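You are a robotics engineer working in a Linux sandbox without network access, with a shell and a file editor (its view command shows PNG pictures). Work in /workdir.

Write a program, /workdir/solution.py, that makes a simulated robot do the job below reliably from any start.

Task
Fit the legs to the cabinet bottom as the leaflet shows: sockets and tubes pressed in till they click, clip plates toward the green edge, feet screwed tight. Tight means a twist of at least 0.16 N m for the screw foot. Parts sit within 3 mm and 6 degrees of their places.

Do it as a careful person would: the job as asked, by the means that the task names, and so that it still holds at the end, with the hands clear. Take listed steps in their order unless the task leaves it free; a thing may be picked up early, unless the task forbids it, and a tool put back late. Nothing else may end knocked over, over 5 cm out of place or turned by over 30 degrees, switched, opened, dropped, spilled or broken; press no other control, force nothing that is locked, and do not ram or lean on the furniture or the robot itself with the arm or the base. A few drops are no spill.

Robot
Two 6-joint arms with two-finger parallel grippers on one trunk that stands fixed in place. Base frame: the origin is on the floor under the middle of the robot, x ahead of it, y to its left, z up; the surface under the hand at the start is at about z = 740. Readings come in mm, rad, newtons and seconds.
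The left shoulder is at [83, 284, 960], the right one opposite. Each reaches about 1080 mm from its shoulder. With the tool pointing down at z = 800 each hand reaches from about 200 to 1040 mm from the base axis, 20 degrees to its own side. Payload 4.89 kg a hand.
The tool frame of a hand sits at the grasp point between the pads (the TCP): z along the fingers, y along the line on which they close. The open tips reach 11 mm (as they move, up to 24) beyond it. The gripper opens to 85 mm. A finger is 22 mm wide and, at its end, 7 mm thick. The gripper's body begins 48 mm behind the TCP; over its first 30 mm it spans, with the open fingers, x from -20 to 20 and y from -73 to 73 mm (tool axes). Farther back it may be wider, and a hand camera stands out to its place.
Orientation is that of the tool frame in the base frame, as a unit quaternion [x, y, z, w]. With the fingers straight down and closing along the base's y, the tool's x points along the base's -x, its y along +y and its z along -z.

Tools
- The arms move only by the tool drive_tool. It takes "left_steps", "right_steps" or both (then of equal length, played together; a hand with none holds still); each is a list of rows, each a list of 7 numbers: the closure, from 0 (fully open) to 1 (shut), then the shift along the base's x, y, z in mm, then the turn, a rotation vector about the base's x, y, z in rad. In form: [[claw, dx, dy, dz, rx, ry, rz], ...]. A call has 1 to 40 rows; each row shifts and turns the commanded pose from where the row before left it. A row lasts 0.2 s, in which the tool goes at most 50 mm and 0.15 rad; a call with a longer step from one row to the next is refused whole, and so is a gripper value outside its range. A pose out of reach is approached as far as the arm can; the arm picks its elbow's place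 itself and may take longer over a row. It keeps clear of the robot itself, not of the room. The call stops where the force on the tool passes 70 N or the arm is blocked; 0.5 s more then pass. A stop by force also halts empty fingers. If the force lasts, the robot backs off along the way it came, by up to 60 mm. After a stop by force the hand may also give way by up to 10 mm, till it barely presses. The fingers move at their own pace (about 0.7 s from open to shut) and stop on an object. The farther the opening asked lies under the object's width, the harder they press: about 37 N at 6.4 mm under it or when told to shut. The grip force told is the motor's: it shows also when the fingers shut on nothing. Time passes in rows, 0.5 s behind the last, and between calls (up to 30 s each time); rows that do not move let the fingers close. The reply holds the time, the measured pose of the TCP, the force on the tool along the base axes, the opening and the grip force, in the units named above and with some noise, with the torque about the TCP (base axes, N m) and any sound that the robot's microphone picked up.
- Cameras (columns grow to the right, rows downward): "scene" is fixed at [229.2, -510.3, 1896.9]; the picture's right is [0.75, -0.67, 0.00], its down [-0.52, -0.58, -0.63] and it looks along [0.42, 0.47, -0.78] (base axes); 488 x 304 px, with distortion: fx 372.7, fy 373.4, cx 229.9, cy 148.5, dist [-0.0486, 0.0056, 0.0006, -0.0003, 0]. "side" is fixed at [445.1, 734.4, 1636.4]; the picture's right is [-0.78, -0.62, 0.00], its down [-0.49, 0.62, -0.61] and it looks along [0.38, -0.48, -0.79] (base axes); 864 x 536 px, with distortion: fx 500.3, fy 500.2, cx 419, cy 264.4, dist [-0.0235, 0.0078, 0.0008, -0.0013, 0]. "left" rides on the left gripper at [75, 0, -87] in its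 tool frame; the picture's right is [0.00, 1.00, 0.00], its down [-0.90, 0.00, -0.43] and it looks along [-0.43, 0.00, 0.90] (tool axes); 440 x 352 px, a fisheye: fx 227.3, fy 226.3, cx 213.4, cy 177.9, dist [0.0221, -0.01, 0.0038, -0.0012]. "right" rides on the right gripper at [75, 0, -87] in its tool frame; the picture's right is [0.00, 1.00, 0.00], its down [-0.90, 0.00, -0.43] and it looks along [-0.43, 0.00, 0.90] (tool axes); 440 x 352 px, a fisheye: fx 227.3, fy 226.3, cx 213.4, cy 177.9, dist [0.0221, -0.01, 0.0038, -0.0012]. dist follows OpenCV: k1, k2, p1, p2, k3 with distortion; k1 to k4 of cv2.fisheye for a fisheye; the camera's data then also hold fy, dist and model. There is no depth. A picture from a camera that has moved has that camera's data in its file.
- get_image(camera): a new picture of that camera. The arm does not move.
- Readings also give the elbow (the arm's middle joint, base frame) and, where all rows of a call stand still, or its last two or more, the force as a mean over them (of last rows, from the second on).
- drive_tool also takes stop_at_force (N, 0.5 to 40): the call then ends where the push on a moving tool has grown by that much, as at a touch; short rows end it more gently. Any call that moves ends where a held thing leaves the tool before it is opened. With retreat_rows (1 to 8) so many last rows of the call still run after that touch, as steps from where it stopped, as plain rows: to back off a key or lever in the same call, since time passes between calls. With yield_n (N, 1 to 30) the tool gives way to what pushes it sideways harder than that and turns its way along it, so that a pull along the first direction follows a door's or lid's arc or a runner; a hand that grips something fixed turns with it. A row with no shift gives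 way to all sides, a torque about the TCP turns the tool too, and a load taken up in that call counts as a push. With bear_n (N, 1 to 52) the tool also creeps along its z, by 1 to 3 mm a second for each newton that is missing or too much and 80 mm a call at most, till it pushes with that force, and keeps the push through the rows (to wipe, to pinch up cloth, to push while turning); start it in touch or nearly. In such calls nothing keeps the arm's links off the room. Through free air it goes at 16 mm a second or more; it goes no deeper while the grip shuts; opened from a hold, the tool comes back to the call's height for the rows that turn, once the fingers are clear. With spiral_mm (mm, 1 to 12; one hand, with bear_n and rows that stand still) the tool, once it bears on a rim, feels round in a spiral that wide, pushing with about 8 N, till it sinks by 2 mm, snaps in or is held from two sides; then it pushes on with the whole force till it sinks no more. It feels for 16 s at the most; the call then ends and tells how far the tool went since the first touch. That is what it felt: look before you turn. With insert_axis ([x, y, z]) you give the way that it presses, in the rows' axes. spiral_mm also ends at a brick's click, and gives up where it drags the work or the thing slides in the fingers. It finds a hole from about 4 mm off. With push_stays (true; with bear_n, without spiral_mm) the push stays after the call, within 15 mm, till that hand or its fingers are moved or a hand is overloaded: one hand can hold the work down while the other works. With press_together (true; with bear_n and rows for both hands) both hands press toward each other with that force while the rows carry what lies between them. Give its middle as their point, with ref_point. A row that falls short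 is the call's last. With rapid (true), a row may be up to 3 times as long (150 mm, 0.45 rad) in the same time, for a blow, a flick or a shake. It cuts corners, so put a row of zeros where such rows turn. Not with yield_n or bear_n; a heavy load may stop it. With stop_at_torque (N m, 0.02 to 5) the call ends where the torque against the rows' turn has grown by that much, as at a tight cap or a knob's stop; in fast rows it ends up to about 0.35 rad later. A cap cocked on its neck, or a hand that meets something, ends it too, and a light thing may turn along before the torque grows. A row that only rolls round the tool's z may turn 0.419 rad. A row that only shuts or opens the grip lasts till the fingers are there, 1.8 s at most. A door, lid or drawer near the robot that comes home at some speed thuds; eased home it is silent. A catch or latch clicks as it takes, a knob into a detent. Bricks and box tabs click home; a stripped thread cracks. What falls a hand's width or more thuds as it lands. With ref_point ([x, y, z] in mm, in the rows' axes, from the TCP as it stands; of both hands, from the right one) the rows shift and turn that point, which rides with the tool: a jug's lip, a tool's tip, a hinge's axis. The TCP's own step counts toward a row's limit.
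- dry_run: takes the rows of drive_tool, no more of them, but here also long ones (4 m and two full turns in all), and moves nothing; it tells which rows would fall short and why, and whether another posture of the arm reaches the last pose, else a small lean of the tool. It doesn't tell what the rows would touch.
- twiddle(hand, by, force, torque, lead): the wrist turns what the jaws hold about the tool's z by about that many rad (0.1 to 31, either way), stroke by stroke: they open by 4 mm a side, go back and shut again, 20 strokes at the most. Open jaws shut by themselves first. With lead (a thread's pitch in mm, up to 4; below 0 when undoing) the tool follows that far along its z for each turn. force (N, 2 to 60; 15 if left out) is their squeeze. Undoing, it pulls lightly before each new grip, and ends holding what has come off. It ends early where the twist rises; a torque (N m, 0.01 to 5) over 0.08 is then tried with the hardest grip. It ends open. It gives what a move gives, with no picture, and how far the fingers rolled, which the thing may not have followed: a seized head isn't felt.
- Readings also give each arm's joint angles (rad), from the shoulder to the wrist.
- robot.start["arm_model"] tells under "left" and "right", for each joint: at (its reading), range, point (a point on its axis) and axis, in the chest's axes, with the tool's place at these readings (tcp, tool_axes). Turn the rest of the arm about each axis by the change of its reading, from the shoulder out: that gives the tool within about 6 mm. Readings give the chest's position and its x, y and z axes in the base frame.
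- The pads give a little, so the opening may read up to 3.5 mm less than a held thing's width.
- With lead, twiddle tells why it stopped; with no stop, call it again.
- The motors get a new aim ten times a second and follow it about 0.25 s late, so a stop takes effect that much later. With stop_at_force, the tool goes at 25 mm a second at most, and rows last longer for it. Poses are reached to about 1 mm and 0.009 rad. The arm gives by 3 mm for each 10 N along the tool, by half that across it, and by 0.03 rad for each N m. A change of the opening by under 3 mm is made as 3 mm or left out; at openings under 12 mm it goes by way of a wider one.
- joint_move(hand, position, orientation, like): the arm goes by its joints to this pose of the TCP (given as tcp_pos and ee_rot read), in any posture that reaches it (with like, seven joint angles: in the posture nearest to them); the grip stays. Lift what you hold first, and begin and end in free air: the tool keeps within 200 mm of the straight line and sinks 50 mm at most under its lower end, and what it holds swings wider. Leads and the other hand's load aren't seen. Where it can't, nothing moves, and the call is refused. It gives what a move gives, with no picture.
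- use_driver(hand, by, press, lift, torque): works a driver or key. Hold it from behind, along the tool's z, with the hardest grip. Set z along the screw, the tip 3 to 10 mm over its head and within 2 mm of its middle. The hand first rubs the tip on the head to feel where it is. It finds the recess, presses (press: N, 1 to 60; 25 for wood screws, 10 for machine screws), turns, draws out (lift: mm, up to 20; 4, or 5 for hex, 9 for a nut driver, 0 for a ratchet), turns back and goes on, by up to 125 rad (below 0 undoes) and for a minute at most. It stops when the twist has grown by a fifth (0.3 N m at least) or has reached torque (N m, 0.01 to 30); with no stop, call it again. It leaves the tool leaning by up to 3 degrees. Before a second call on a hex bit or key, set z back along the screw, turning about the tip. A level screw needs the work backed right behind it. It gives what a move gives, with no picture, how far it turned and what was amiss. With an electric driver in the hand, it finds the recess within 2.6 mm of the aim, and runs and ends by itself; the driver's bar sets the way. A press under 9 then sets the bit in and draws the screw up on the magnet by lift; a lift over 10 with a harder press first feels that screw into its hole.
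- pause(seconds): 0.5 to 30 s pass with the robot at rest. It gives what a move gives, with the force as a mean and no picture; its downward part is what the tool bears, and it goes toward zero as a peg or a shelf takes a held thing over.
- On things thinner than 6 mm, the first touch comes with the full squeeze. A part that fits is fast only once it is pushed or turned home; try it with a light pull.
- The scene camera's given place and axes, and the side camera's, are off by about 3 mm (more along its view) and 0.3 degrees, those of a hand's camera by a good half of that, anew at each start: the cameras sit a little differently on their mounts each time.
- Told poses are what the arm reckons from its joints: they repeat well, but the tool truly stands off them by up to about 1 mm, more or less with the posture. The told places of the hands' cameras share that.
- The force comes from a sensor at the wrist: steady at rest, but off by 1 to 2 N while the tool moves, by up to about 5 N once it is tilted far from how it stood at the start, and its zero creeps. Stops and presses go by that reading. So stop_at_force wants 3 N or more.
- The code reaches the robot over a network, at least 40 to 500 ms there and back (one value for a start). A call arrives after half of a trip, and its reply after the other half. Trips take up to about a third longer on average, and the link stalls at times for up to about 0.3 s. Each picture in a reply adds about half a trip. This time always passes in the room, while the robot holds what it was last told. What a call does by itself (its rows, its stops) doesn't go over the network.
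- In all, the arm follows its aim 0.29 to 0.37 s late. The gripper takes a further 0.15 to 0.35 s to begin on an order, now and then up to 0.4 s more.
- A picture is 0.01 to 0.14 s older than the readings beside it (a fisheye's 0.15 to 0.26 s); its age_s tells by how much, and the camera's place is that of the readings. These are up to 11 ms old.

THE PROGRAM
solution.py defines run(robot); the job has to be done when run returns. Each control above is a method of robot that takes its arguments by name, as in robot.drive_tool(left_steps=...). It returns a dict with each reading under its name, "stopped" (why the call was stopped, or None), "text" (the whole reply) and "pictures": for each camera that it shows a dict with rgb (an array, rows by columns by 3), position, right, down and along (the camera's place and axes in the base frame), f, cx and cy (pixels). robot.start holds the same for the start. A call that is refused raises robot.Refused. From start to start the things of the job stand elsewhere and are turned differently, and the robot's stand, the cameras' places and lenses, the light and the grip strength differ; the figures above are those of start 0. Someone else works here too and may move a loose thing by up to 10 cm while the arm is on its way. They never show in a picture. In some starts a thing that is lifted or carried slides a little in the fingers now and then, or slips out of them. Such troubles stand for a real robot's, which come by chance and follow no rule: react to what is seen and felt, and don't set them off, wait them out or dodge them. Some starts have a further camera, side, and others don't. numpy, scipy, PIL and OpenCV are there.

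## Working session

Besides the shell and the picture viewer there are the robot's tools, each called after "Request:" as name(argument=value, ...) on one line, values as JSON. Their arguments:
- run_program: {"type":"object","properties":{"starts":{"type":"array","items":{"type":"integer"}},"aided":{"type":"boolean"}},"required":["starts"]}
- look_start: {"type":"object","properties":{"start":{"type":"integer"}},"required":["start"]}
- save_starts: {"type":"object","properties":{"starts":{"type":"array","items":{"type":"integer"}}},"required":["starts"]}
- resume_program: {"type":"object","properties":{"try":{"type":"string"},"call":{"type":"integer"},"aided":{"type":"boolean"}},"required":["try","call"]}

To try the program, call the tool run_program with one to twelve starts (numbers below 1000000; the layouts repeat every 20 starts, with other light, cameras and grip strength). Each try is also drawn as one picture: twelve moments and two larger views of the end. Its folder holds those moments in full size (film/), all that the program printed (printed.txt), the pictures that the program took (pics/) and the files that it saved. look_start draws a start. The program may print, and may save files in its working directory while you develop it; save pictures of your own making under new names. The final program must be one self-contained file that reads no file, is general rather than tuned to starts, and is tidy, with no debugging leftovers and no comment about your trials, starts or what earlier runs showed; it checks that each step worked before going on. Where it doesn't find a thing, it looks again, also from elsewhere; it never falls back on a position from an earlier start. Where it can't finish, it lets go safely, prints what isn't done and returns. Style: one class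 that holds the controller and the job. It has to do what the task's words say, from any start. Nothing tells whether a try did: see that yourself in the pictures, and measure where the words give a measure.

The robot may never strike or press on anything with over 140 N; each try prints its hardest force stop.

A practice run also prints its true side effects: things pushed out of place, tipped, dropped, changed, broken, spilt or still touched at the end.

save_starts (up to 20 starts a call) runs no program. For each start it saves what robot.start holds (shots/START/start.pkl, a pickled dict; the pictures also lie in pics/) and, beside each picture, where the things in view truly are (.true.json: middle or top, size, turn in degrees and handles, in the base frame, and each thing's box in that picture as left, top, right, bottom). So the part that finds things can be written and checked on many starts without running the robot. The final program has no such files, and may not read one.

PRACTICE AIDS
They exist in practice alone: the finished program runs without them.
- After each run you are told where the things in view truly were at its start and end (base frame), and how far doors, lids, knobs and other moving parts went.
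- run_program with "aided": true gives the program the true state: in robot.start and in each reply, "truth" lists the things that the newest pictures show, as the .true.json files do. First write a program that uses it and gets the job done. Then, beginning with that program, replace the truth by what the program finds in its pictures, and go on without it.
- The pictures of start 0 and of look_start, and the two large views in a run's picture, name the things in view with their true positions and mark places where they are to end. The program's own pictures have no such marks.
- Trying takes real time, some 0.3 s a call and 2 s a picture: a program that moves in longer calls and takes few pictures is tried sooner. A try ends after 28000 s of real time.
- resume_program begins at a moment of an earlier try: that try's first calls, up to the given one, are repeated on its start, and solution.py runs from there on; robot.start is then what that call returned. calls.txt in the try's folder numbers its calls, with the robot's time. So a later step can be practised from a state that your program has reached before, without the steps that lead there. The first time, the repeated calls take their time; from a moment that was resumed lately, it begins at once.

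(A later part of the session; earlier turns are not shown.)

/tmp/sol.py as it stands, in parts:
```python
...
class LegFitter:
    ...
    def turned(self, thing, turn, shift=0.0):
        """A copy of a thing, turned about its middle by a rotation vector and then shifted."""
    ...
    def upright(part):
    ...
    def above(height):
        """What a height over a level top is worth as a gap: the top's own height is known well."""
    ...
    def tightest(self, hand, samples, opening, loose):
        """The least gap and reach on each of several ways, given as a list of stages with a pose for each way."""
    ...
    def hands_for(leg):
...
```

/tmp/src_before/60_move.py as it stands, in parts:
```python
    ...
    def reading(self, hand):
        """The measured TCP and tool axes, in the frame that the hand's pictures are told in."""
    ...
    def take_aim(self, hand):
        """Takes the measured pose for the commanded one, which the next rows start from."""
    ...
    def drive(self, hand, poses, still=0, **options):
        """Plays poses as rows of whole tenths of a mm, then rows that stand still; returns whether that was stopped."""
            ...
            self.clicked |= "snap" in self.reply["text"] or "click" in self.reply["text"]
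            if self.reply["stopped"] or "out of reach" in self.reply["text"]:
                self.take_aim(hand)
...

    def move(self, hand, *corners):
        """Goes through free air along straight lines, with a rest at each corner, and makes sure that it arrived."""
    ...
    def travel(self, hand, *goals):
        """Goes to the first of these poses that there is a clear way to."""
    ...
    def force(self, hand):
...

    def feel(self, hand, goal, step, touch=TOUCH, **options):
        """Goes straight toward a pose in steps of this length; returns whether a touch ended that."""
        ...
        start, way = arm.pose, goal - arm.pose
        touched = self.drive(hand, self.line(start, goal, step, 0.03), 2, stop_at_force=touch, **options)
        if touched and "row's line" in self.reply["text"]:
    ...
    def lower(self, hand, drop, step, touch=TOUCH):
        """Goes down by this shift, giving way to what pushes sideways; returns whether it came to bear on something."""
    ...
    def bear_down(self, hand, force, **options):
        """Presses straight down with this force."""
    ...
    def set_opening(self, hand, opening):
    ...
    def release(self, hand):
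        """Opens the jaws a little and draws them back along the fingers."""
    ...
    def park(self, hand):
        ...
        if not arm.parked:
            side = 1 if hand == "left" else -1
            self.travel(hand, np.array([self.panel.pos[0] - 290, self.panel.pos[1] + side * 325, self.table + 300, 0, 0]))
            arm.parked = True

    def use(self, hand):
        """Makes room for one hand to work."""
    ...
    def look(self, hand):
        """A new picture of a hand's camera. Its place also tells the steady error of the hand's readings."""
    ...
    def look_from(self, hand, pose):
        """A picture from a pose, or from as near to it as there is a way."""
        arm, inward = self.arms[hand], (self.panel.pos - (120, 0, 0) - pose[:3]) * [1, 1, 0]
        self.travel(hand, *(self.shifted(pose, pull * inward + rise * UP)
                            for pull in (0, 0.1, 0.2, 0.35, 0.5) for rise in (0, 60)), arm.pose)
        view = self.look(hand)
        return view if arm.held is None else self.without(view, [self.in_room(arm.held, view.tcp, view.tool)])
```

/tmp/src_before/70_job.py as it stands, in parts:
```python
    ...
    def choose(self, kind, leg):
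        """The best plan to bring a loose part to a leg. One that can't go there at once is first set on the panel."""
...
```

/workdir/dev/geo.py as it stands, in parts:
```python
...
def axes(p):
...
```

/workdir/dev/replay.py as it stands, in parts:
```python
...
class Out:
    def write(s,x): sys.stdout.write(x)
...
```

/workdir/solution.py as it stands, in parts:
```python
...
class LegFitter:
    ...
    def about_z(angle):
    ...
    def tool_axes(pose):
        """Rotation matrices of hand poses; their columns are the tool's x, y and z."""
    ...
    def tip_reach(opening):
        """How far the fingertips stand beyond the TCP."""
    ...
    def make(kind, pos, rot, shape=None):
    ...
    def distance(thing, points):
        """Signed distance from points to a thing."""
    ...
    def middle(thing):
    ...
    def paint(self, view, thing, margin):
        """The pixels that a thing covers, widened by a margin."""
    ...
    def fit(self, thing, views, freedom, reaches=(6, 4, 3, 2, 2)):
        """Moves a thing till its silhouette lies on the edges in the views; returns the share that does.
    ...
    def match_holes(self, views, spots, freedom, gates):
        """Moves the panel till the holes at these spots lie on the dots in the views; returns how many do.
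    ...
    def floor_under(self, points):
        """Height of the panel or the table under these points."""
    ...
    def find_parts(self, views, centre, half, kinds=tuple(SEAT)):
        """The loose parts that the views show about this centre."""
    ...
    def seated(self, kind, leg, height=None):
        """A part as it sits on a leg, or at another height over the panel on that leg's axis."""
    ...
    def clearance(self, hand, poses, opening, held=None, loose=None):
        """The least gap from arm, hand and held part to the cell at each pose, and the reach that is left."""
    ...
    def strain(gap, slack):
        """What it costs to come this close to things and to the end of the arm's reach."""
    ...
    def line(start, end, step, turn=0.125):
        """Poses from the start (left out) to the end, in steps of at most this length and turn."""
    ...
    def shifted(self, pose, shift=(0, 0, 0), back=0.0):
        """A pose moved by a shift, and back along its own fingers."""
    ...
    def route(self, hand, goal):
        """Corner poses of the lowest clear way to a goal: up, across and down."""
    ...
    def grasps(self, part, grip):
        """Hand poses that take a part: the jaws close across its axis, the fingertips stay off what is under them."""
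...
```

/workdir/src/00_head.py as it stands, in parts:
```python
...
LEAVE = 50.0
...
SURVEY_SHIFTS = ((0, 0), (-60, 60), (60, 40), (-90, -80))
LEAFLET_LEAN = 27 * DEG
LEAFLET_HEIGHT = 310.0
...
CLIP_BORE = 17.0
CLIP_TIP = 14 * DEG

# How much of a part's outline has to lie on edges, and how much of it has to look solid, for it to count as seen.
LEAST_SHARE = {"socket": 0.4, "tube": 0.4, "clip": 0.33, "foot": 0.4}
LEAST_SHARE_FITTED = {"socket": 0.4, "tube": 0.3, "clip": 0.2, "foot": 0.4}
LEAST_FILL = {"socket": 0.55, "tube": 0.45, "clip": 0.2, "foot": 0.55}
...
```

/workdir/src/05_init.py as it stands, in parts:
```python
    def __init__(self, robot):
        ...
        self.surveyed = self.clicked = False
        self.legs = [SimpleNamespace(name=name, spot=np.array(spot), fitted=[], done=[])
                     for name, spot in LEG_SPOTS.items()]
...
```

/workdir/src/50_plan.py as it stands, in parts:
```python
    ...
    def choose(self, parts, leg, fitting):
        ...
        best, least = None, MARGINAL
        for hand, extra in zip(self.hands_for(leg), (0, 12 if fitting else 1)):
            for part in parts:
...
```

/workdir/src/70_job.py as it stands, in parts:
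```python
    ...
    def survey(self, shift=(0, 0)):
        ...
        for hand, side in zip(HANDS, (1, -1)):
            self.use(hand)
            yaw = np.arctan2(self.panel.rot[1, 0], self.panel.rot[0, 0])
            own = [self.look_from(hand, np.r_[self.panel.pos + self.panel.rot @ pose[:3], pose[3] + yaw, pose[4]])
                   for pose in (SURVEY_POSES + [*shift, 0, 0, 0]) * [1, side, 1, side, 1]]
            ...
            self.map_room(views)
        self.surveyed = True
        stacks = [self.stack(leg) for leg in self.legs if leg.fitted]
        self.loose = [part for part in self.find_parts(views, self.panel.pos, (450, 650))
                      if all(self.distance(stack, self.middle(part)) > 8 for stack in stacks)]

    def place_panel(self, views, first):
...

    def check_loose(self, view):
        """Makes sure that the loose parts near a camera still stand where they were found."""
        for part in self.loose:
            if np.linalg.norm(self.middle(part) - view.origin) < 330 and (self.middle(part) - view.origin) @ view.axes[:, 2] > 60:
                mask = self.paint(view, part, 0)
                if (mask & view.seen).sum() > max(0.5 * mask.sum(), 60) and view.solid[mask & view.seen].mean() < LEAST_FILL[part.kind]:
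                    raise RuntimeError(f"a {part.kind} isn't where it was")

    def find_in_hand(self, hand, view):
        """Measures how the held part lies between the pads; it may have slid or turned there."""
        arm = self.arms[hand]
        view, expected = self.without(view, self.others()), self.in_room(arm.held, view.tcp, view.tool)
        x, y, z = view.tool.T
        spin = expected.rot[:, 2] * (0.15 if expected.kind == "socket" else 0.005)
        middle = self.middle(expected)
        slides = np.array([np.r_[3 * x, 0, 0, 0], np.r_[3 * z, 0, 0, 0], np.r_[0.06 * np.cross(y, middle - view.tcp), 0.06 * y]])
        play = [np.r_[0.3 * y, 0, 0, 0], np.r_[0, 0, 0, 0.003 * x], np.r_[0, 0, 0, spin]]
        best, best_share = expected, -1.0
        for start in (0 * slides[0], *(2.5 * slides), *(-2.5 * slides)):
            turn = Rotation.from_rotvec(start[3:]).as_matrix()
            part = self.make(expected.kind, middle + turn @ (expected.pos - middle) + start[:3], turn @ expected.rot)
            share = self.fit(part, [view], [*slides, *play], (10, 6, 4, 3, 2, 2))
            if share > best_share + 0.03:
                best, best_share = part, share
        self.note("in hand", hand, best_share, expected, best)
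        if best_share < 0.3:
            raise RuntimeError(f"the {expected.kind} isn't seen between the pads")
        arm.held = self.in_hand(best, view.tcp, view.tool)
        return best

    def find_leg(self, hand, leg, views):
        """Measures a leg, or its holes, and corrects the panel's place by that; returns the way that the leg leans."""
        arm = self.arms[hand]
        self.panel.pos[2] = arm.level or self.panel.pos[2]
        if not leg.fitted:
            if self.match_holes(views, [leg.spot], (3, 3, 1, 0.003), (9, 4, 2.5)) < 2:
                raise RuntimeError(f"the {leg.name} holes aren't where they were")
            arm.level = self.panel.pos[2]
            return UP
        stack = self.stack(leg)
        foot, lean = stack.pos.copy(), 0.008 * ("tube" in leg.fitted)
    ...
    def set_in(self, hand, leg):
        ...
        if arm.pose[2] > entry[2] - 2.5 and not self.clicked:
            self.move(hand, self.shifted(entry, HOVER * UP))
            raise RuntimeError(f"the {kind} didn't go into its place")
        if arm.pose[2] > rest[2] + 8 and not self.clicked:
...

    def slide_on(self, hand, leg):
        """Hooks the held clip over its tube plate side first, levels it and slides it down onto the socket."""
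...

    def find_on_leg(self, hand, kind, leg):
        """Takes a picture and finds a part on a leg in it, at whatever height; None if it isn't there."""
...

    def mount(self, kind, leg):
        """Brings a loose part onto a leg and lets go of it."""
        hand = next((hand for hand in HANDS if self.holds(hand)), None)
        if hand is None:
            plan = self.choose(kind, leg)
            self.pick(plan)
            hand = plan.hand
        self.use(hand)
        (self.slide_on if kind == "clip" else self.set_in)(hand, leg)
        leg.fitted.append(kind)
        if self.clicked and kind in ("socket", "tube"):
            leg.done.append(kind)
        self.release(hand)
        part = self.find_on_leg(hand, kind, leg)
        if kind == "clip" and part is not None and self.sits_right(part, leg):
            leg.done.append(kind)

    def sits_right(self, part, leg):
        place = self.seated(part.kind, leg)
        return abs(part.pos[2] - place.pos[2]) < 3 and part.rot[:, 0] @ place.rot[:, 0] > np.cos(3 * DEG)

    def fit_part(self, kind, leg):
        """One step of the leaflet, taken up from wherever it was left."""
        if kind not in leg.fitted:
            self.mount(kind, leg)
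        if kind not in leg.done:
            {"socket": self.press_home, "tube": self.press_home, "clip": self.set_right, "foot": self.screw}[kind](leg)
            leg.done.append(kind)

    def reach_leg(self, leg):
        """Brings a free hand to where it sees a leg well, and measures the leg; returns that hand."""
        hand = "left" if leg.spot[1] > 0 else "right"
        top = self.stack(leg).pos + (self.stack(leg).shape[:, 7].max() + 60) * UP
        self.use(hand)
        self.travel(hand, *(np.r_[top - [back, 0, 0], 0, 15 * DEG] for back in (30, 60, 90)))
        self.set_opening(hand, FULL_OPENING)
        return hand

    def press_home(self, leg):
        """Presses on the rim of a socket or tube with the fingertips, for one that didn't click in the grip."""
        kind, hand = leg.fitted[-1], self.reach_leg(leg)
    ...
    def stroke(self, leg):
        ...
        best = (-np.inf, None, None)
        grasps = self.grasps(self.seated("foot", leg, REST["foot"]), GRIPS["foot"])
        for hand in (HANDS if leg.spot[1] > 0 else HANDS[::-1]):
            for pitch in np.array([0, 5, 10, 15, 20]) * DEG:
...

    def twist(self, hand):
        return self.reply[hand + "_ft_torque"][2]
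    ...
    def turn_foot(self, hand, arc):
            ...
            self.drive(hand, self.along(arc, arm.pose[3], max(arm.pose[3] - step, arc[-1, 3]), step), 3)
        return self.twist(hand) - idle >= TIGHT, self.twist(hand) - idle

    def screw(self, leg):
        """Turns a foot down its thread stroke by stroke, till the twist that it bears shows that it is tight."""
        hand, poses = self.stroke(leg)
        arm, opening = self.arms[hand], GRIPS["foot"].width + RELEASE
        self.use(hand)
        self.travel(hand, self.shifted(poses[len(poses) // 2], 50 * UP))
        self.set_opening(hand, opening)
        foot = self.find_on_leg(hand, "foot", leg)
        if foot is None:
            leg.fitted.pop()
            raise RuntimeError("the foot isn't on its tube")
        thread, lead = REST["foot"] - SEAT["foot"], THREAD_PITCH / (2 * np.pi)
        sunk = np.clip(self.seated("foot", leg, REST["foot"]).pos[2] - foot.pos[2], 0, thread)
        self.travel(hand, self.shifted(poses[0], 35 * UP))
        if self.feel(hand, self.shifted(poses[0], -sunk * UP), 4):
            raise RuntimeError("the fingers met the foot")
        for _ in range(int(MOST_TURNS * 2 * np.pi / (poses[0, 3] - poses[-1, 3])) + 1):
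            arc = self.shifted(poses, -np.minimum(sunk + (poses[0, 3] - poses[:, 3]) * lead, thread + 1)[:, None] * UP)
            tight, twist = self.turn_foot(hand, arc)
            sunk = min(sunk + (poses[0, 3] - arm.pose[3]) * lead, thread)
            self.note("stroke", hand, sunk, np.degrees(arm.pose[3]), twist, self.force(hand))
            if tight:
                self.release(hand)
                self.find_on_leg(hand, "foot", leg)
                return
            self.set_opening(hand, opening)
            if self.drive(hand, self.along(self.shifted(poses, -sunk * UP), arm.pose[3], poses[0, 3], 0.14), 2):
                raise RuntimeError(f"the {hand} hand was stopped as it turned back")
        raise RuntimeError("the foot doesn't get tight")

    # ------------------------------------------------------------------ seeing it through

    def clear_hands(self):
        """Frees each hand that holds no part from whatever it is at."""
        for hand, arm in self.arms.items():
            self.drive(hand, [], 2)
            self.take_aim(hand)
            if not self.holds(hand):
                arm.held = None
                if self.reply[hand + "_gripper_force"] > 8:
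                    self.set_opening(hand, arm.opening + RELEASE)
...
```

```bash
cd /workdir && python3 - <<'EOF'
p='src/60_move.py'; s=open(p).read()
old=s[s.index("            if self.reply[\"stopped\"] or \"out of reach\""):s.index("    def move(self")]
new='''            short = "out of reach" in self.reply["text"]
            slipped = arm.held is not None and (arm.opening < 6 or "left the tool" in self.reply["text"])
            if self.reply["stopped"] or short or slipped:
                self.take_aim(hand)
                if slipped:
                    kind, arm.held = arm.held.kind, None
                    raise RuntimeError(f"the {kind} slipped out of the {hand} hand")
                if not self.reply["stopped"]:
                    raise RuntimeError(f"the {hand} hand fell short of a pose")
                return True
        if len(poses):
            arm.pose = np.array(poses[-1])
        return False

'''
s=s.replace(old,new)
s=s.replace("def feel(self, hand, goal, step, touch=TOUCH, **options):","def feel(self, hand, goal, step, touch=TOUCH):").replace("stop_at_force=touch, **options)","stop_at_force=touch)")
s=s.replace('''            side = 1 if hand == "left" else -1
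            self.travel(hand, np.array([self.panel.pos[0] - 290, self.panel.pos[1] + side * 325, self.table + 300, 0, 0]))
''','''            self.travel(hand, np.r_[self.panel.pos + PARKING * [1, 1 if hand == "left" else -1, 1], 0, 0])
''')
s=s.replace('''        arm, inward = self.arms[hand], (self.panel.pos - (120, 0, 0) - pose[:3]) * [1, 1, 0]
        self.travel(hand, *(self.shifted(pose, pull * inward + rise * UP)
                            for pull in (0, 0.1, 0.2, 0.35, 0.5) for rise in (0, 60)), arm.pose)
        view = self.look(hand)
        return view if arm.held is None else self.without(view, [self.in_room(arm.held, view.tcp, view.tool)])
''','''        inward = (self.panel.pos - (120, 0, 0) - pose[:3]) * [1, 1, 0]
        self.travel(hand, *(self.shifted(pose, pull * inward + rise * UP)
                            for pull in (0, 0.1, 0.2, 0.35, 0.5) for rise in (0, 60)), self.arms[hand].pose)
        return self.look(hand)
''')
open(p,'w').write(s)
p='src/00_head.py'; s=open(p).read()
s=s.replace("LEAFLET_LEAN =","PARKING = np.array([-365.0, 445.0, 300.0])\nLEAFLET_LEAN =").replace("CLIP_TIP = 14 * DEG\n","CLIP_TIP = 14 * DEG\nCLIP_ASKEW = 4 * DEG\n")
open(p,'w').write(s)

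p='src/70_job.py'; s=open(p).read()
s=s.replace('''        stacks = [self.stack(leg) for leg in self.legs if leg.fitted]
        self.loose = [part for part in self.find_parts(views, self.panel.pos, (450, 650))
                      if all(self.distance(stack, self.middle(part)) > 8 for stack in stacks)]
''','''        self.loose = self.find_parts(views)
''').replace('''        self.surveyed = True
        self.loose = self.find_parts(views)
''','''        self.loose = self.find_parts(views)
        self.surveyed = True
''').replace('''            self.use(hand)
            yaw = np.arctan2''','''            self.use(hand)
            self.set_opening(hand, FULL_OPENING)
            yaw = np.arctan2''')
head=s[:s.index("    def check_loose(")]
open('src/70_find.py','w').write(head+'''    def check_loose(self, view):
        """Makes sure that the loose parts near a camera are still where they were found."""
        for part in self.loose:
            way = self.middle(part) - view.origin
            if np.linalg.norm(way) > 330 or way @ view.axes[:, 2] < 60:
                continue
            mask = self.paint(view, part, 0)
            shown = mask & view.seen
            if shown.sum() > max(0.5 * mask.sum(), 60) and view.solid[shown].mean() < LEAST_FILL[part.kind]:
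                if self.fit(self.turned(part, 0 * UP), [view], self.play(part, 2, 0.05)) < LEAST_SHARE_CLOSE[part.kind]:
                    raise RuntimeError(f"a {part.kind} isn't where it was")

    def find_in_hand(self, hand, view):
        """Measures how the held part lies between the pads; it may have slid or turned there."""
        arm = self.arms[hand]
        view, expected = self.without(view, self.others()), self.in_room(arm.held, view.tcp, view.tool)
        x, y, z = view.tool.T
        swing = 0.06 * np.r_[np.cross(y, self.middle(expected) - view.tcp), y]
        slides = np.array([np.r_[3 * x, 0, 0, 0], np.r_[3 * z, 0, 0, 0], swing])
        spin = expected.rot[:, 2] * (0.15 if expected.kind == "socket" else 0.005)
        play = [np.r_[0.3 * y, 0, 0, 0], np.r_[0, 0, 0, 0.003 * x], np.r_[0, 0, 0, spin]]
        best, best_share = None, 0.27
        for start in (0 * swing, *(2.5 * slides), *(-2.5 * slides)):
            part = self.turned(expected, start[3:], start[:3])
            share = self.fit(part, [view], [*slides, *play], (10, 6, 4, 3, 2, 2))
            if share > best_share + 0.03:
                best, best_share = part, share
        self.note("in hand", hand, best_share, expected, best)
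        if best is None:
            raise RuntimeError(f"the {expected.kind} isn't seen between the pads")
        arm.held = self.in_hand(best, view.tcp, view.tool)
        return best

    def find_leg(self, hand, leg, views):
        """Measures a leg, or its holes, and corrects the panel's place by that; returns the way that the leg leans,
        or None where the views don't show enough of it."""
        arm, before = self.arms[hand], self.turned(self.panel, 0 * UP)
        self.panel.pos[2] = arm.level or self.panel.pos[2]
        if not leg.fitted:
            count = self.match_holes(views, [leg.spot], (5, 5, 1, 0.006), (15, 5, 2.5))
            self.note("holes", count, self.panel.pos - before.pos)
            if count < 3:
                self.panel = before
                return None
            arm.level = self.panel.pos[2]
            return UP
        stack = self.stack(leg)
        foot, lean = stack.pos.copy(), 0.008 * ("tube" in leg.fitted)
        freedom = [(3, 0, 0, 0, 0, 0), (0, 3, 0, 0, 0, 0), (0, 0, 0.3, 0, 0, 0)]
        freedom += [np.r_[np.cross(turn, self.middle(stack) - foot), turn] for turn in lean * np.eye(3)[:2]]
        share = self.fit(stack, [self.without(view, self.others(leg)) for view in views], freedom, (12, 8, 5, 3, 2, 2))
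        self.note("leg", leg, share, foot, stack)
        if share < 0.35:
            return None
        self.panel.pos[:2] += (stack.pos - foot)[:2]
        return stack.rot[:, 2]

    def find_on_leg(self, hand, kind, leg):
        """Takes a picture and finds a part on a leg in it, at whatever height; the panel's place is corrected by that.
        A part that isn't there no longer counts as fitted."""
        view = self.without(self.look(hand), self.others(leg))
        if kind == "clip":
            self.find_leg(hand, leg, [view])
            heights = np.arange(SEAT[kind], REST["foot"] - 20 if "foot" in leg.fitted else ENTRY[kind], 10)
            turns, freedom = np.array([0, 14, -14, 28, -28]) * DEG, np.diag([0.5, 0.5, 2, 0, 0, 0.12])
        else:
            heights, turns, freedom = np.arange(SEAT[kind], REST[kind] + 1, 4), [0], np.diag([2, 2, 2, 0, 0, 0.05])
        best, best_share = None, LEAST_SHARE_CLOSE[kind]
        for turn, height in product(turns, heights):
            part = self.seated(kind, leg, height)
            part.rot, part.shape = self.about_z(turn) @ part.rot, part.shape[part.shape[:, 7] + SEAT[kind] > 0]
            share = self.fit(part, [view], freedom[[0, 1, 2, 5]], (8, 5, 3, 2, 2))
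            if share > best_share:
                best, best_share = part, share + 0.03
        self.note("check", leg, kind, best_share, best)
        if best is None:
            if leg.fitted[-1] == kind and not leg.sure:
                leg.fitted.pop()
            raise RuntimeError(f"no {kind} is seen on the {leg.name} leg")
        if kind != "clip":
            self.panel.pos[:2] += (best.pos - self.seated(kind, leg).pos)[:2]
        return best

''')
import os; os.remove('src/70_job.py')
old_job=open('/tmp/src_before/70_job.py').read()
get=lambda a,b:old_job[old_job.index("    def "+a):old_job.index(b)]
open('src/80_job.py','w').write('''    # ------------------------------------------------------------------ taking parts and putting them down

    def fetch(self, kind, leg):
        """Takes a loose part for a leg and returns the hand that has it. What has fallen over, is in the way or
        can't go to the leg as it lies is first stood between the legs."""
        for _ in range(MOST_REGRASPS):
            standing = [part for part in self.loose if part.kind == kind and self.upright(part)]
            fallen = [part for part in self.loose if part.kind == kind and not self.upright(part)]
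            in_the_way = [part for part in self.loose if self.floor_under(self.middle(part)) > self.table
                          and np.linalg.norm((self.middle(part) - self.seated(kind, leg).pos)[:2]) < 105]
            plan = (self.choose(fallen, leg, False) or self.choose(standing, leg, True)
                    or self.choose(in_the_way, leg, False) or self.choose(standing, leg, False))
            if plan is None:
                raise RuntimeError(f"no hand can take a {kind}" if standing + fallen else f"no {kind} is in sight")
            self.pick(plan)
            if plan.fitting:
                return plan.hand
            self.put_down(plan.hand)
            if not self.upright(plan.part):
                self.survey()
        raise RuntimeError(f"no {kind} comes to stand so that it can be fitted")

    def pick(self, plan):
        """Takes a loose part and lifts it, after looking from above and from close by that it is still there."""
        hand, part, arm = plan.hand, plan.part, self.arms[plan.hand]
        self.tried.append(plan.pose)
        self.use(hand)
        near = self.shifted(plan.pose, back=APPROACH)
        self.travel(hand, self.shifted(near, max(self.table + 180 - near[2], 0) * UP), self.shifted(near, 30 * UP),
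                    arm.pose)
        self.set_opening(hand, plan.opening)
        self.check_loose(self.look(hand))
        self.travel(hand, near)
        view = self.look(hand)
        self.check_loose(view)
        before = self.turned(part, 0 * UP)
        share = self.fit(part, [self.without(view, self.others(part))], self.play(part, 3, 0.1), (10, 6, 4, 3, 2, 2))
        self.note("pick", plan, share, before, part)
        poses = self.grasps(part, plan.grip)
        moved = np.linalg.norm(self.middle(part) - self.middle(before))
        if share < LEAST_SHARE_CLOSE[part.kind] or moved > 8 or not len(poses):
            raise RuntimeError(f"the {part.kind} isn't where it was")
        pose = min(poses, key=lambda pose: np.abs(pose[3:] - plan.pose[3:]).sum())
        self.move(hand, self.shifted(pose, back=APPROACH - 15))
        if self.feel(hand, pose, 4) and np.linalg.norm(arm.pose[:3] - pose[:3]) > 3:
            self.move(hand, self.shifted(pose, back=APPROACH))
            raise RuntimeError(f"the fingers met something on their way to the {part.kind}")
        self.set_opening(hand, 0)
        if abs(arm.opening - plan.grip.width) > (4 if plan.fitting else 11):
            self.set_opening(hand, plan.opening)
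            self.move(hand, self.shifted(pose, back=APPROACH))
            raise RuntimeError(f"the jaws didn't close on the {part.kind}")
        arm.held = self.in_hand(part, *self.reading(hand))
        arm.held.pos[1] -= (arm.held.pos + arm.held.rot @ plan.grip.anchor)[1]
        self.loose = [thing for thing in self.loose if thing is not part]
        self.move(hand, self.shifted(pose, LIFT * UP))

    def hold_over(self, hand, target):
        """The hand pose that has the held part at a target, or else on a free spot between the legs."""
        arm = self.arms[hand]
        cost, pose = self.best_hold(hand, arm.held, arm.opening, target, self.loose)
        if not np.isfinite(cost):
            raise RuntimeError(f"the {arm.held.kind} can't be brought to a place as it is held")
        return pose

    def put_down(self, hand):
        """Stands the held part between the legs and lets go of it."""
        pose = self.hold_over(hand, None)
        self.travel(hand, self.shifted(pose, LIFT * UP))
        self.feel(hand, self.shifted(pose, -8 * UP), 2)
        part = self.in_room(self.arms[hand].held, *self.reading(hand))
        self.note("put", hand, np.degrees(pose[3:]), self.arms[hand].pose - pose, self.true(part))
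        yaw = np.arctan2(part.rot[1, 0], part.rot[0, 0])
        self.loose.append(self.make(part.kind, [*self.middle(part)[:2], self.panel.pos[2]], self.about_z(yaw)))
        self.release(hand)

    # ------------------------------------------------------------------ putting parts on the legs

    def line_up(self, hand, leg):
        """Shows the held part beside its leg and measures both; returns the hand poses at its entry and at rest."""
        arm, kind = self.arms[hand], self.arms[hand].held.kind
        over = self.shifted(self.hold_over(hand, self.seated(kind, leg)), (ENTRY[kind] - SEAT[kind] + HOVER) * UP)
        across = self.tool_axes(over)[:, 1]
        across *= np.sign(across @ (self.panel.pos - over[:3]))
        back = (arm.base - over[:3]) * [1, 1, 0] / np.linalg.norm((arm.base - over[:3])[:2])
        views, axis = [], None
        for side in (75, 100, -75, -100):
            goals = (self.shifted(over, side * across + pull * back) for pull in (0, 30, 60))
            corners = next(filter(None, (self.route(hand, goal) for goal in goals)), None) if axis is None else None
            if corners:
                self.move(hand, *corners)
                view = self.look(hand)
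                views.append(self.without(view, [self.find_in_hand(hand, view)]))
                axis = self.find_leg(hand, leg, views)
        if axis is None:
            raise RuntimeError(f"the {leg.name} leg's place isn't seen where it was")
        poses = []
        for height in (ENTRY[kind], REST[kind]):
            target = self.seated(kind, leg, height)
            target.pos[:2] += axis[:2] * height
            poses.append(min(self.holds_at(arm.held, target), key=lambda pose: abs(pose[3] - over[3])))
        self.travel(hand, self.shifted(poses[0], HOVER * UP))
        return poses

    def back_out(self, hand, entry, reason):
        self.move(hand, self.shifted(entry, HOVER * UP))
        raise RuntimeError(reason)

    def set_in(self, hand, leg):
        """Lowers the held socket, tube or foot into its leg, feeling for the way in, and presses it till it clicks."""
        arm, kind = self.arms[hand], self.arms[hand].held.kind
        entry, rest = self.line_up(hand, leg)
        if self.feel(hand, self.shifted(entry, 5 * UP), 3):
            self.back_out(hand, entry, f"the {kind} met something over its place")
        way = (rest - entry)[:3] / (entry[2] - rest[2])
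        self.clicked = False
        on_rim = self.lower(hand, 10 * way, 1.2)
        if on_rim:
            self.bear_down(hand, 10)
        if arm.pose[2] > entry[2] - 3.5 and not self.clicked:
            self.bear_down(hand, PRESS if kind == "socket" else 10, spiral_mm=4)
        if arm.pose[2] > entry[2] - 2.5 and not self.clicked:
            self.back_out(hand, entry, f"the {kind} didn't go into its place")
        if arm.pose[2] > rest[2] + 8 and not self.clicked:
            self.lower(hand, (arm.pose[2] - rest[2] - 5) * way, 3)
        if arm.pose[2] > rest[2] + 1.5 and not self.clicked:
            self.lower(hand, min(arm.pose[2] - rest[2] + 8, 16) * way, 1.2)
        if not self.clicked:
            self.bear_down(hand, 10 if kind == "foot" else PRESS)
        self.note("set", hand, leg, on_rim, self.clicked, entry, rest)
        if arm.pose[2] > rest[2] + 4 and not self.clicked:
            self.back_out(hand, entry, f"the {kind} stuck on its way down")

'''+get("slide_on","    def find_on_leg").replace('''            self.move(hand, self.shifted(entry, HOVER * UP))
            raise RuntimeError("the clip met the end of its tube")''','''            self.back_out(hand, entry, "the clip met the end of its tube")''').replace('''            self.move(hand, self.shifted(entry, HOVER * UP))
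            raise RuntimeError("the clip didn't go over its tube")''','''            self.back_out(hand, entry, "the clip didn't go over its tube")''')+'''    def mount(self, kind, leg):
        """Brings a loose part onto a leg and lets go of it. One that slips out may have dropped into its place."""
        hand, self.clicked = self.fetch(kind, leg), False
        for _ in range(2):
            leg.sure = self.attempt(self.slide_on if kind == "clip" else self.set_in, hand, leg)
            if leg.sure or self.arms[hand].held is None:
                leg.fitted.append(kind)
                if self.clicked and kind in ("socket", "tube"):
                    leg.done.append(kind)
                return self.release(hand)
        raise RuntimeError(f"the {kind} doesn't go on as it is held")

    # ------------------------------------------------------------------ making parts fast

    def press_home(self, leg):
        """Presses on the rim of a socket or tube with the fingertips, for one that didn't click in the grip."""
        kind, hand = leg.fitted[-1], self.hands_for(leg)[0]
        arm, opening, top = self.arms[hand], GRIPS[kind][0].width - 12, np.max(SHAPES[kind], 0)[7]
        self.use(hand)
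        self.look_over(hand, self.seated(kind, leg, max(top + 60, 160)).pos)
        self.find_on_leg(hand, kind, leg)
        rim = self.seated(kind, leg, REST[kind] + top).pos
        poses = [self.shifted(np.r_[rim, 0, pitch * DEG], back=self.tip_reach(opening)) for pitch in (0, 5, 10, 15)]
        self.set_opening(hand, opening)
        self.travel(hand, *(self.shifted(pose, 14 * UP) for pose in poses))
        above, self.clicked = arm.pose, False
        touched = self.feel(hand, self.shifted(above, -24 * UP), 1.5)
        sunk = above[2] - 14 - arm.pose[2]
        if touched and sunk > -3.5:
            self.bear_down(hand, HARDEST_PRESS)
            if not self.clicked:
                self.drive(hand, self.line(arm.pose, self.shifted(arm.pose, -3 * UP), 1), 3)
        self.note("press", touched, self.clicked, sunk, self.force(hand))
        self.move(hand, self.shifted(above, 10 * UP))
        if not self.clicked and not (touched and sunk > REST[kind] - SEAT[kind] - 2):
            raise RuntimeError(f"the {kind} doesn't go home")

    def look_over(self, hand, point):
        """Brings the open hand to this point, or near it, where its camera sees the leg under it."""
        self.travel(hand, *(np.r_[point - [back, 0, 0], 0, 15 * DEG] for back in (30, 60, 90)))
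        self.set_opening(hand, FULL_OPENING)

    def set_right(self, leg):
        """Makes sure that a clip rests on its socket with its plate toward the green edge; else takes it by the plate,
        turns it there and pushes it down."""
        hand, grip = self.hands_for(leg)[0], GRIPS["clip"][0]
        arm, opening = self.arms[hand], grip.width + RELEASE
        self.use(hand)
        for _ in range(3):
            self.look_over(hand, self.seated("clip", leg, 135).pos - [55, 0, 0])
            clip, place = self.find_on_leg(hand, "clip", leg), self.seated("clip", leg)
            if clip.pos[2] - place.pos[2] < 2.5 and clip.rot[:, 0] @ place.rot[:, 0] > np.cos(CLIP_ASKEW):
                return
            poses = self.grasps(clip, grip)
            ends = np.array([min(self.holds_at(self.in_hand(clip, pose[:3], self.tool_axes(pose)), place),
                                 key=lambda end: abs(end[3] - pose[3])) for pose in poses])
            samples = [self.shifted(stage, back=back) for stage in (poses, ends) for back in (0, LEAVE / 2, LEAVE)]
            cost = self.strain(*self.tightest(hand, samples, opening, self.loose)) + (poses[:, 3:] ** 2).sum(1)
            if cost.min() > MARGINAL:
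                raise RuntimeError("no hand can take the clip on its tube")
            pose, end = poses[cost.argmin()], ends[cost.argmin()]
            self.set_opening(hand, opening)
            self.travel(hand, self.shifted(pose, back=LEAVE))
            if self.feel(hand, pose, 4):
                raise RuntimeError("the fingers met something on their way to the clip")
            self.set_opening(hand, 0)
            self.note("right", np.degrees(pose[3:]), np.degrees(end[3:]), arm.opening, self.force(hand))
            if abs(arm.opening - grip.width) < 4:
                self.feel(hand, np.r_[end[:2], pose[2], end[3:]], 1.5, 8)
                self.lower(hand, (end[2] - arm.pose[2] - 1) * UP, 2)
            self.release(hand)
        raise RuntimeError("the clip doesn't stay turned toward the green edge")

'''+get("stroke","    def twist").replace('GRIPS["foot"]','GRIPS["foot"][0]').replace("(HANDS if leg.spot[1] > 0 else HANDS[::-1])","self.hands_for(leg)").replace('''                gap, slack = self.clearance(hand, samples, GRIPS["foot"][0].width + RELEASE)
                clear = (gap.reshape(2, -1).min(0) > 4) & (slack.reshape(2, -1).min(0) > 10)
''','''                gap, slack = self.tightest(hand, samples, GRIPS["foot"][0].width + RELEASE, self.loose)
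                clear = (gap > 4) & (slack > 10)
''')+get("twist","    def screw").replace('GRIPS["foot"]','GRIPS["foot"][0]').replace(" >= TIGHT, self.twist(hand) - idle"," >= TIGHT")+'''    def screw(self, leg):
        """Turns a foot down its thread stroke by stroke, till the twist that it bears shows that it is tight."""
        hand, poses = self.stroke(leg)
        arm, opening, before = self.arms[hand], GRIPS["foot"][0].width + RELEASE, self.panel.pos.copy()
        self.use(hand)
        self.travel(hand, self.shifted(poses[len(poses) // 2], 50 * UP))
        self.set_opening(hand, opening)
        foot = self.find_on_leg(hand, "foot", leg)
        poses = self.shifted(poses, self.panel.pos - before)
        thread, lead = REST["foot"] - SEAT["foot"], THREAD_PITCH / (2 * np.pi)
        sunk = np.clip(self.seated("foot", leg, REST["foot"]).pos[2] - foot.pos[2], 0, thread)
        self.travel(hand, self.shifted(poses[0], 35 * UP))
        if self.feel(hand, self.shifted(poses[0], -sunk * UP), 4):
            raise RuntimeError("the fingers met the foot")
        for _ in range(int(MOST_TURNS * 2 * np.pi / (poses[0, 3] - poses[-1, 3])) + 1):
            arc = self.shifted(poses, -np.minimum(sunk + (poses[0, 3] - poses[:, 3]) * lead, thread + 1)[:, None] * UP)
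            tight = self.turn_foot(hand, arc)
            sunk = min(sunk + (poses[0, 3] - arm.pose[3]) * lead, thread)
            self.note("stroke", hand, sunk, np.degrees(arm.pose[3]), self.twist(hand), self.force(hand))
            if tight:
                return self.release(hand)
            self.set_opening(hand, opening)
            if self.drive(hand, self.along(self.shifted(poses, -sunk * UP), arm.pose[3], poses[0, 3], 0.14), 2):
                raise RuntimeError(f"the {hand} hand was stopped as it turned back")
        raise RuntimeError("the foot doesn't get tight")

    # ------------------------------------------------------------------ seeing it through

    def fit_part(self, kind, leg):
        """One step of the leaflet, taken up from wherever it was left."""
        if kind not in leg.fitted:
            self.mount(kind, leg)
        if kind not in leg.done:
            {"clip": self.set_right, "foot": self.screw}.get(kind, self.press_home)(leg)
            leg.done.append(kind)

    def free_hand(self, hand):
        """Has a hand put down what it holds and draws it back from whatever it is at."""
        arm = self.arms[hand]
        self.drive(hand, [], 2)
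        self.take_aim(hand)
        if arm.held is not None:
            self.use(hand)
            if not self.attempt(self.put_down, hand) and arm.held is not None:
                self.feel(hand, self.shifted(arm.pose, (self.table - arm.pose[2]) * UP), 4)
                self.release(hand)
        elif arm.claw == 1 or self.panel is not None and self.clearance(hand, arm.pose, arm.opening)[0][0] < TRAVEL_GAP:
            self.release(hand)

    def attempt(self, step, *arguments):
        """Runs a step; returns whether it went through."""
        try:
            step(*arguments)
            return True
        except (RuntimeError, self.robot.Refused) as setback:
            print(f"Setback: {setback}")
            self.note("setback", setback)
            return False

    def persist(self, step, *arguments):
        """Tries a step till it goes through; after each setback it frees the hands and looks again from elsewhere."""
        for number in range(TRIES):
            if self.attempt(step, *arguments):
                return True
            for hand in HANDS:
                self.attempt(self.free_hand, hand)
            if self.surveyed:
                self.attempt(self.survey, SURVEY_SHIFTS[number % len(SURVEY_SHIFTS)])
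        return False

    def note(self, *facts):
        pass

    def true(self, part):
        pass

    def run(self):
        if self.persist(self.first_look) and self.persist(self.survey):
            given_up = []
            for kind, leg in self.steps:
                if leg.name not in given_up and not self.persist(self.fit_part, kind, leg):
                    given_up.append(leg.name)
            for leg in self.legs:
                if "clip" in leg.done and not self.persist(self.set_right, leg):
                    leg.done.remove("clip")
            for hand in HANDS:
                self.attempt(self.park, hand)
        undone = [f"{leg.name} {kind}" for kind, leg in self.steps if kind not in leg.done]
        print("Not done: " + ", ".join(undone) if undone else "All legs are fitted.")
''')
p='src/00_head.py'; s=open(p).read()
s=s.replace('LEAST_SHARE_FITTED = {"socket": 0.4, "tube": 0.3, "clip": 0.2, "foot": 0.4}','LEAST_SHARE_CLOSE = {"socket": 0.38, "tube": 0.3, "clip": 0.24, "foot": 0.38}'); open(p,'w').write(s)
p='src/05_init.py'; s=open(p).read()
s=s.replace("fitted=[], done=[])","fitted=[], done=[], sure=True)"); open(p,'w').write(s)
EOF
./mk.sh; python3 -m pyflakes solution.py 2>/dev/null | head; grep -n "holds(\|held_width\|LEAST_SHARE_FITTED\|free_places\|RING_GRIPS\|on_top" solution.py
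```

```text
1648 solution.py
```

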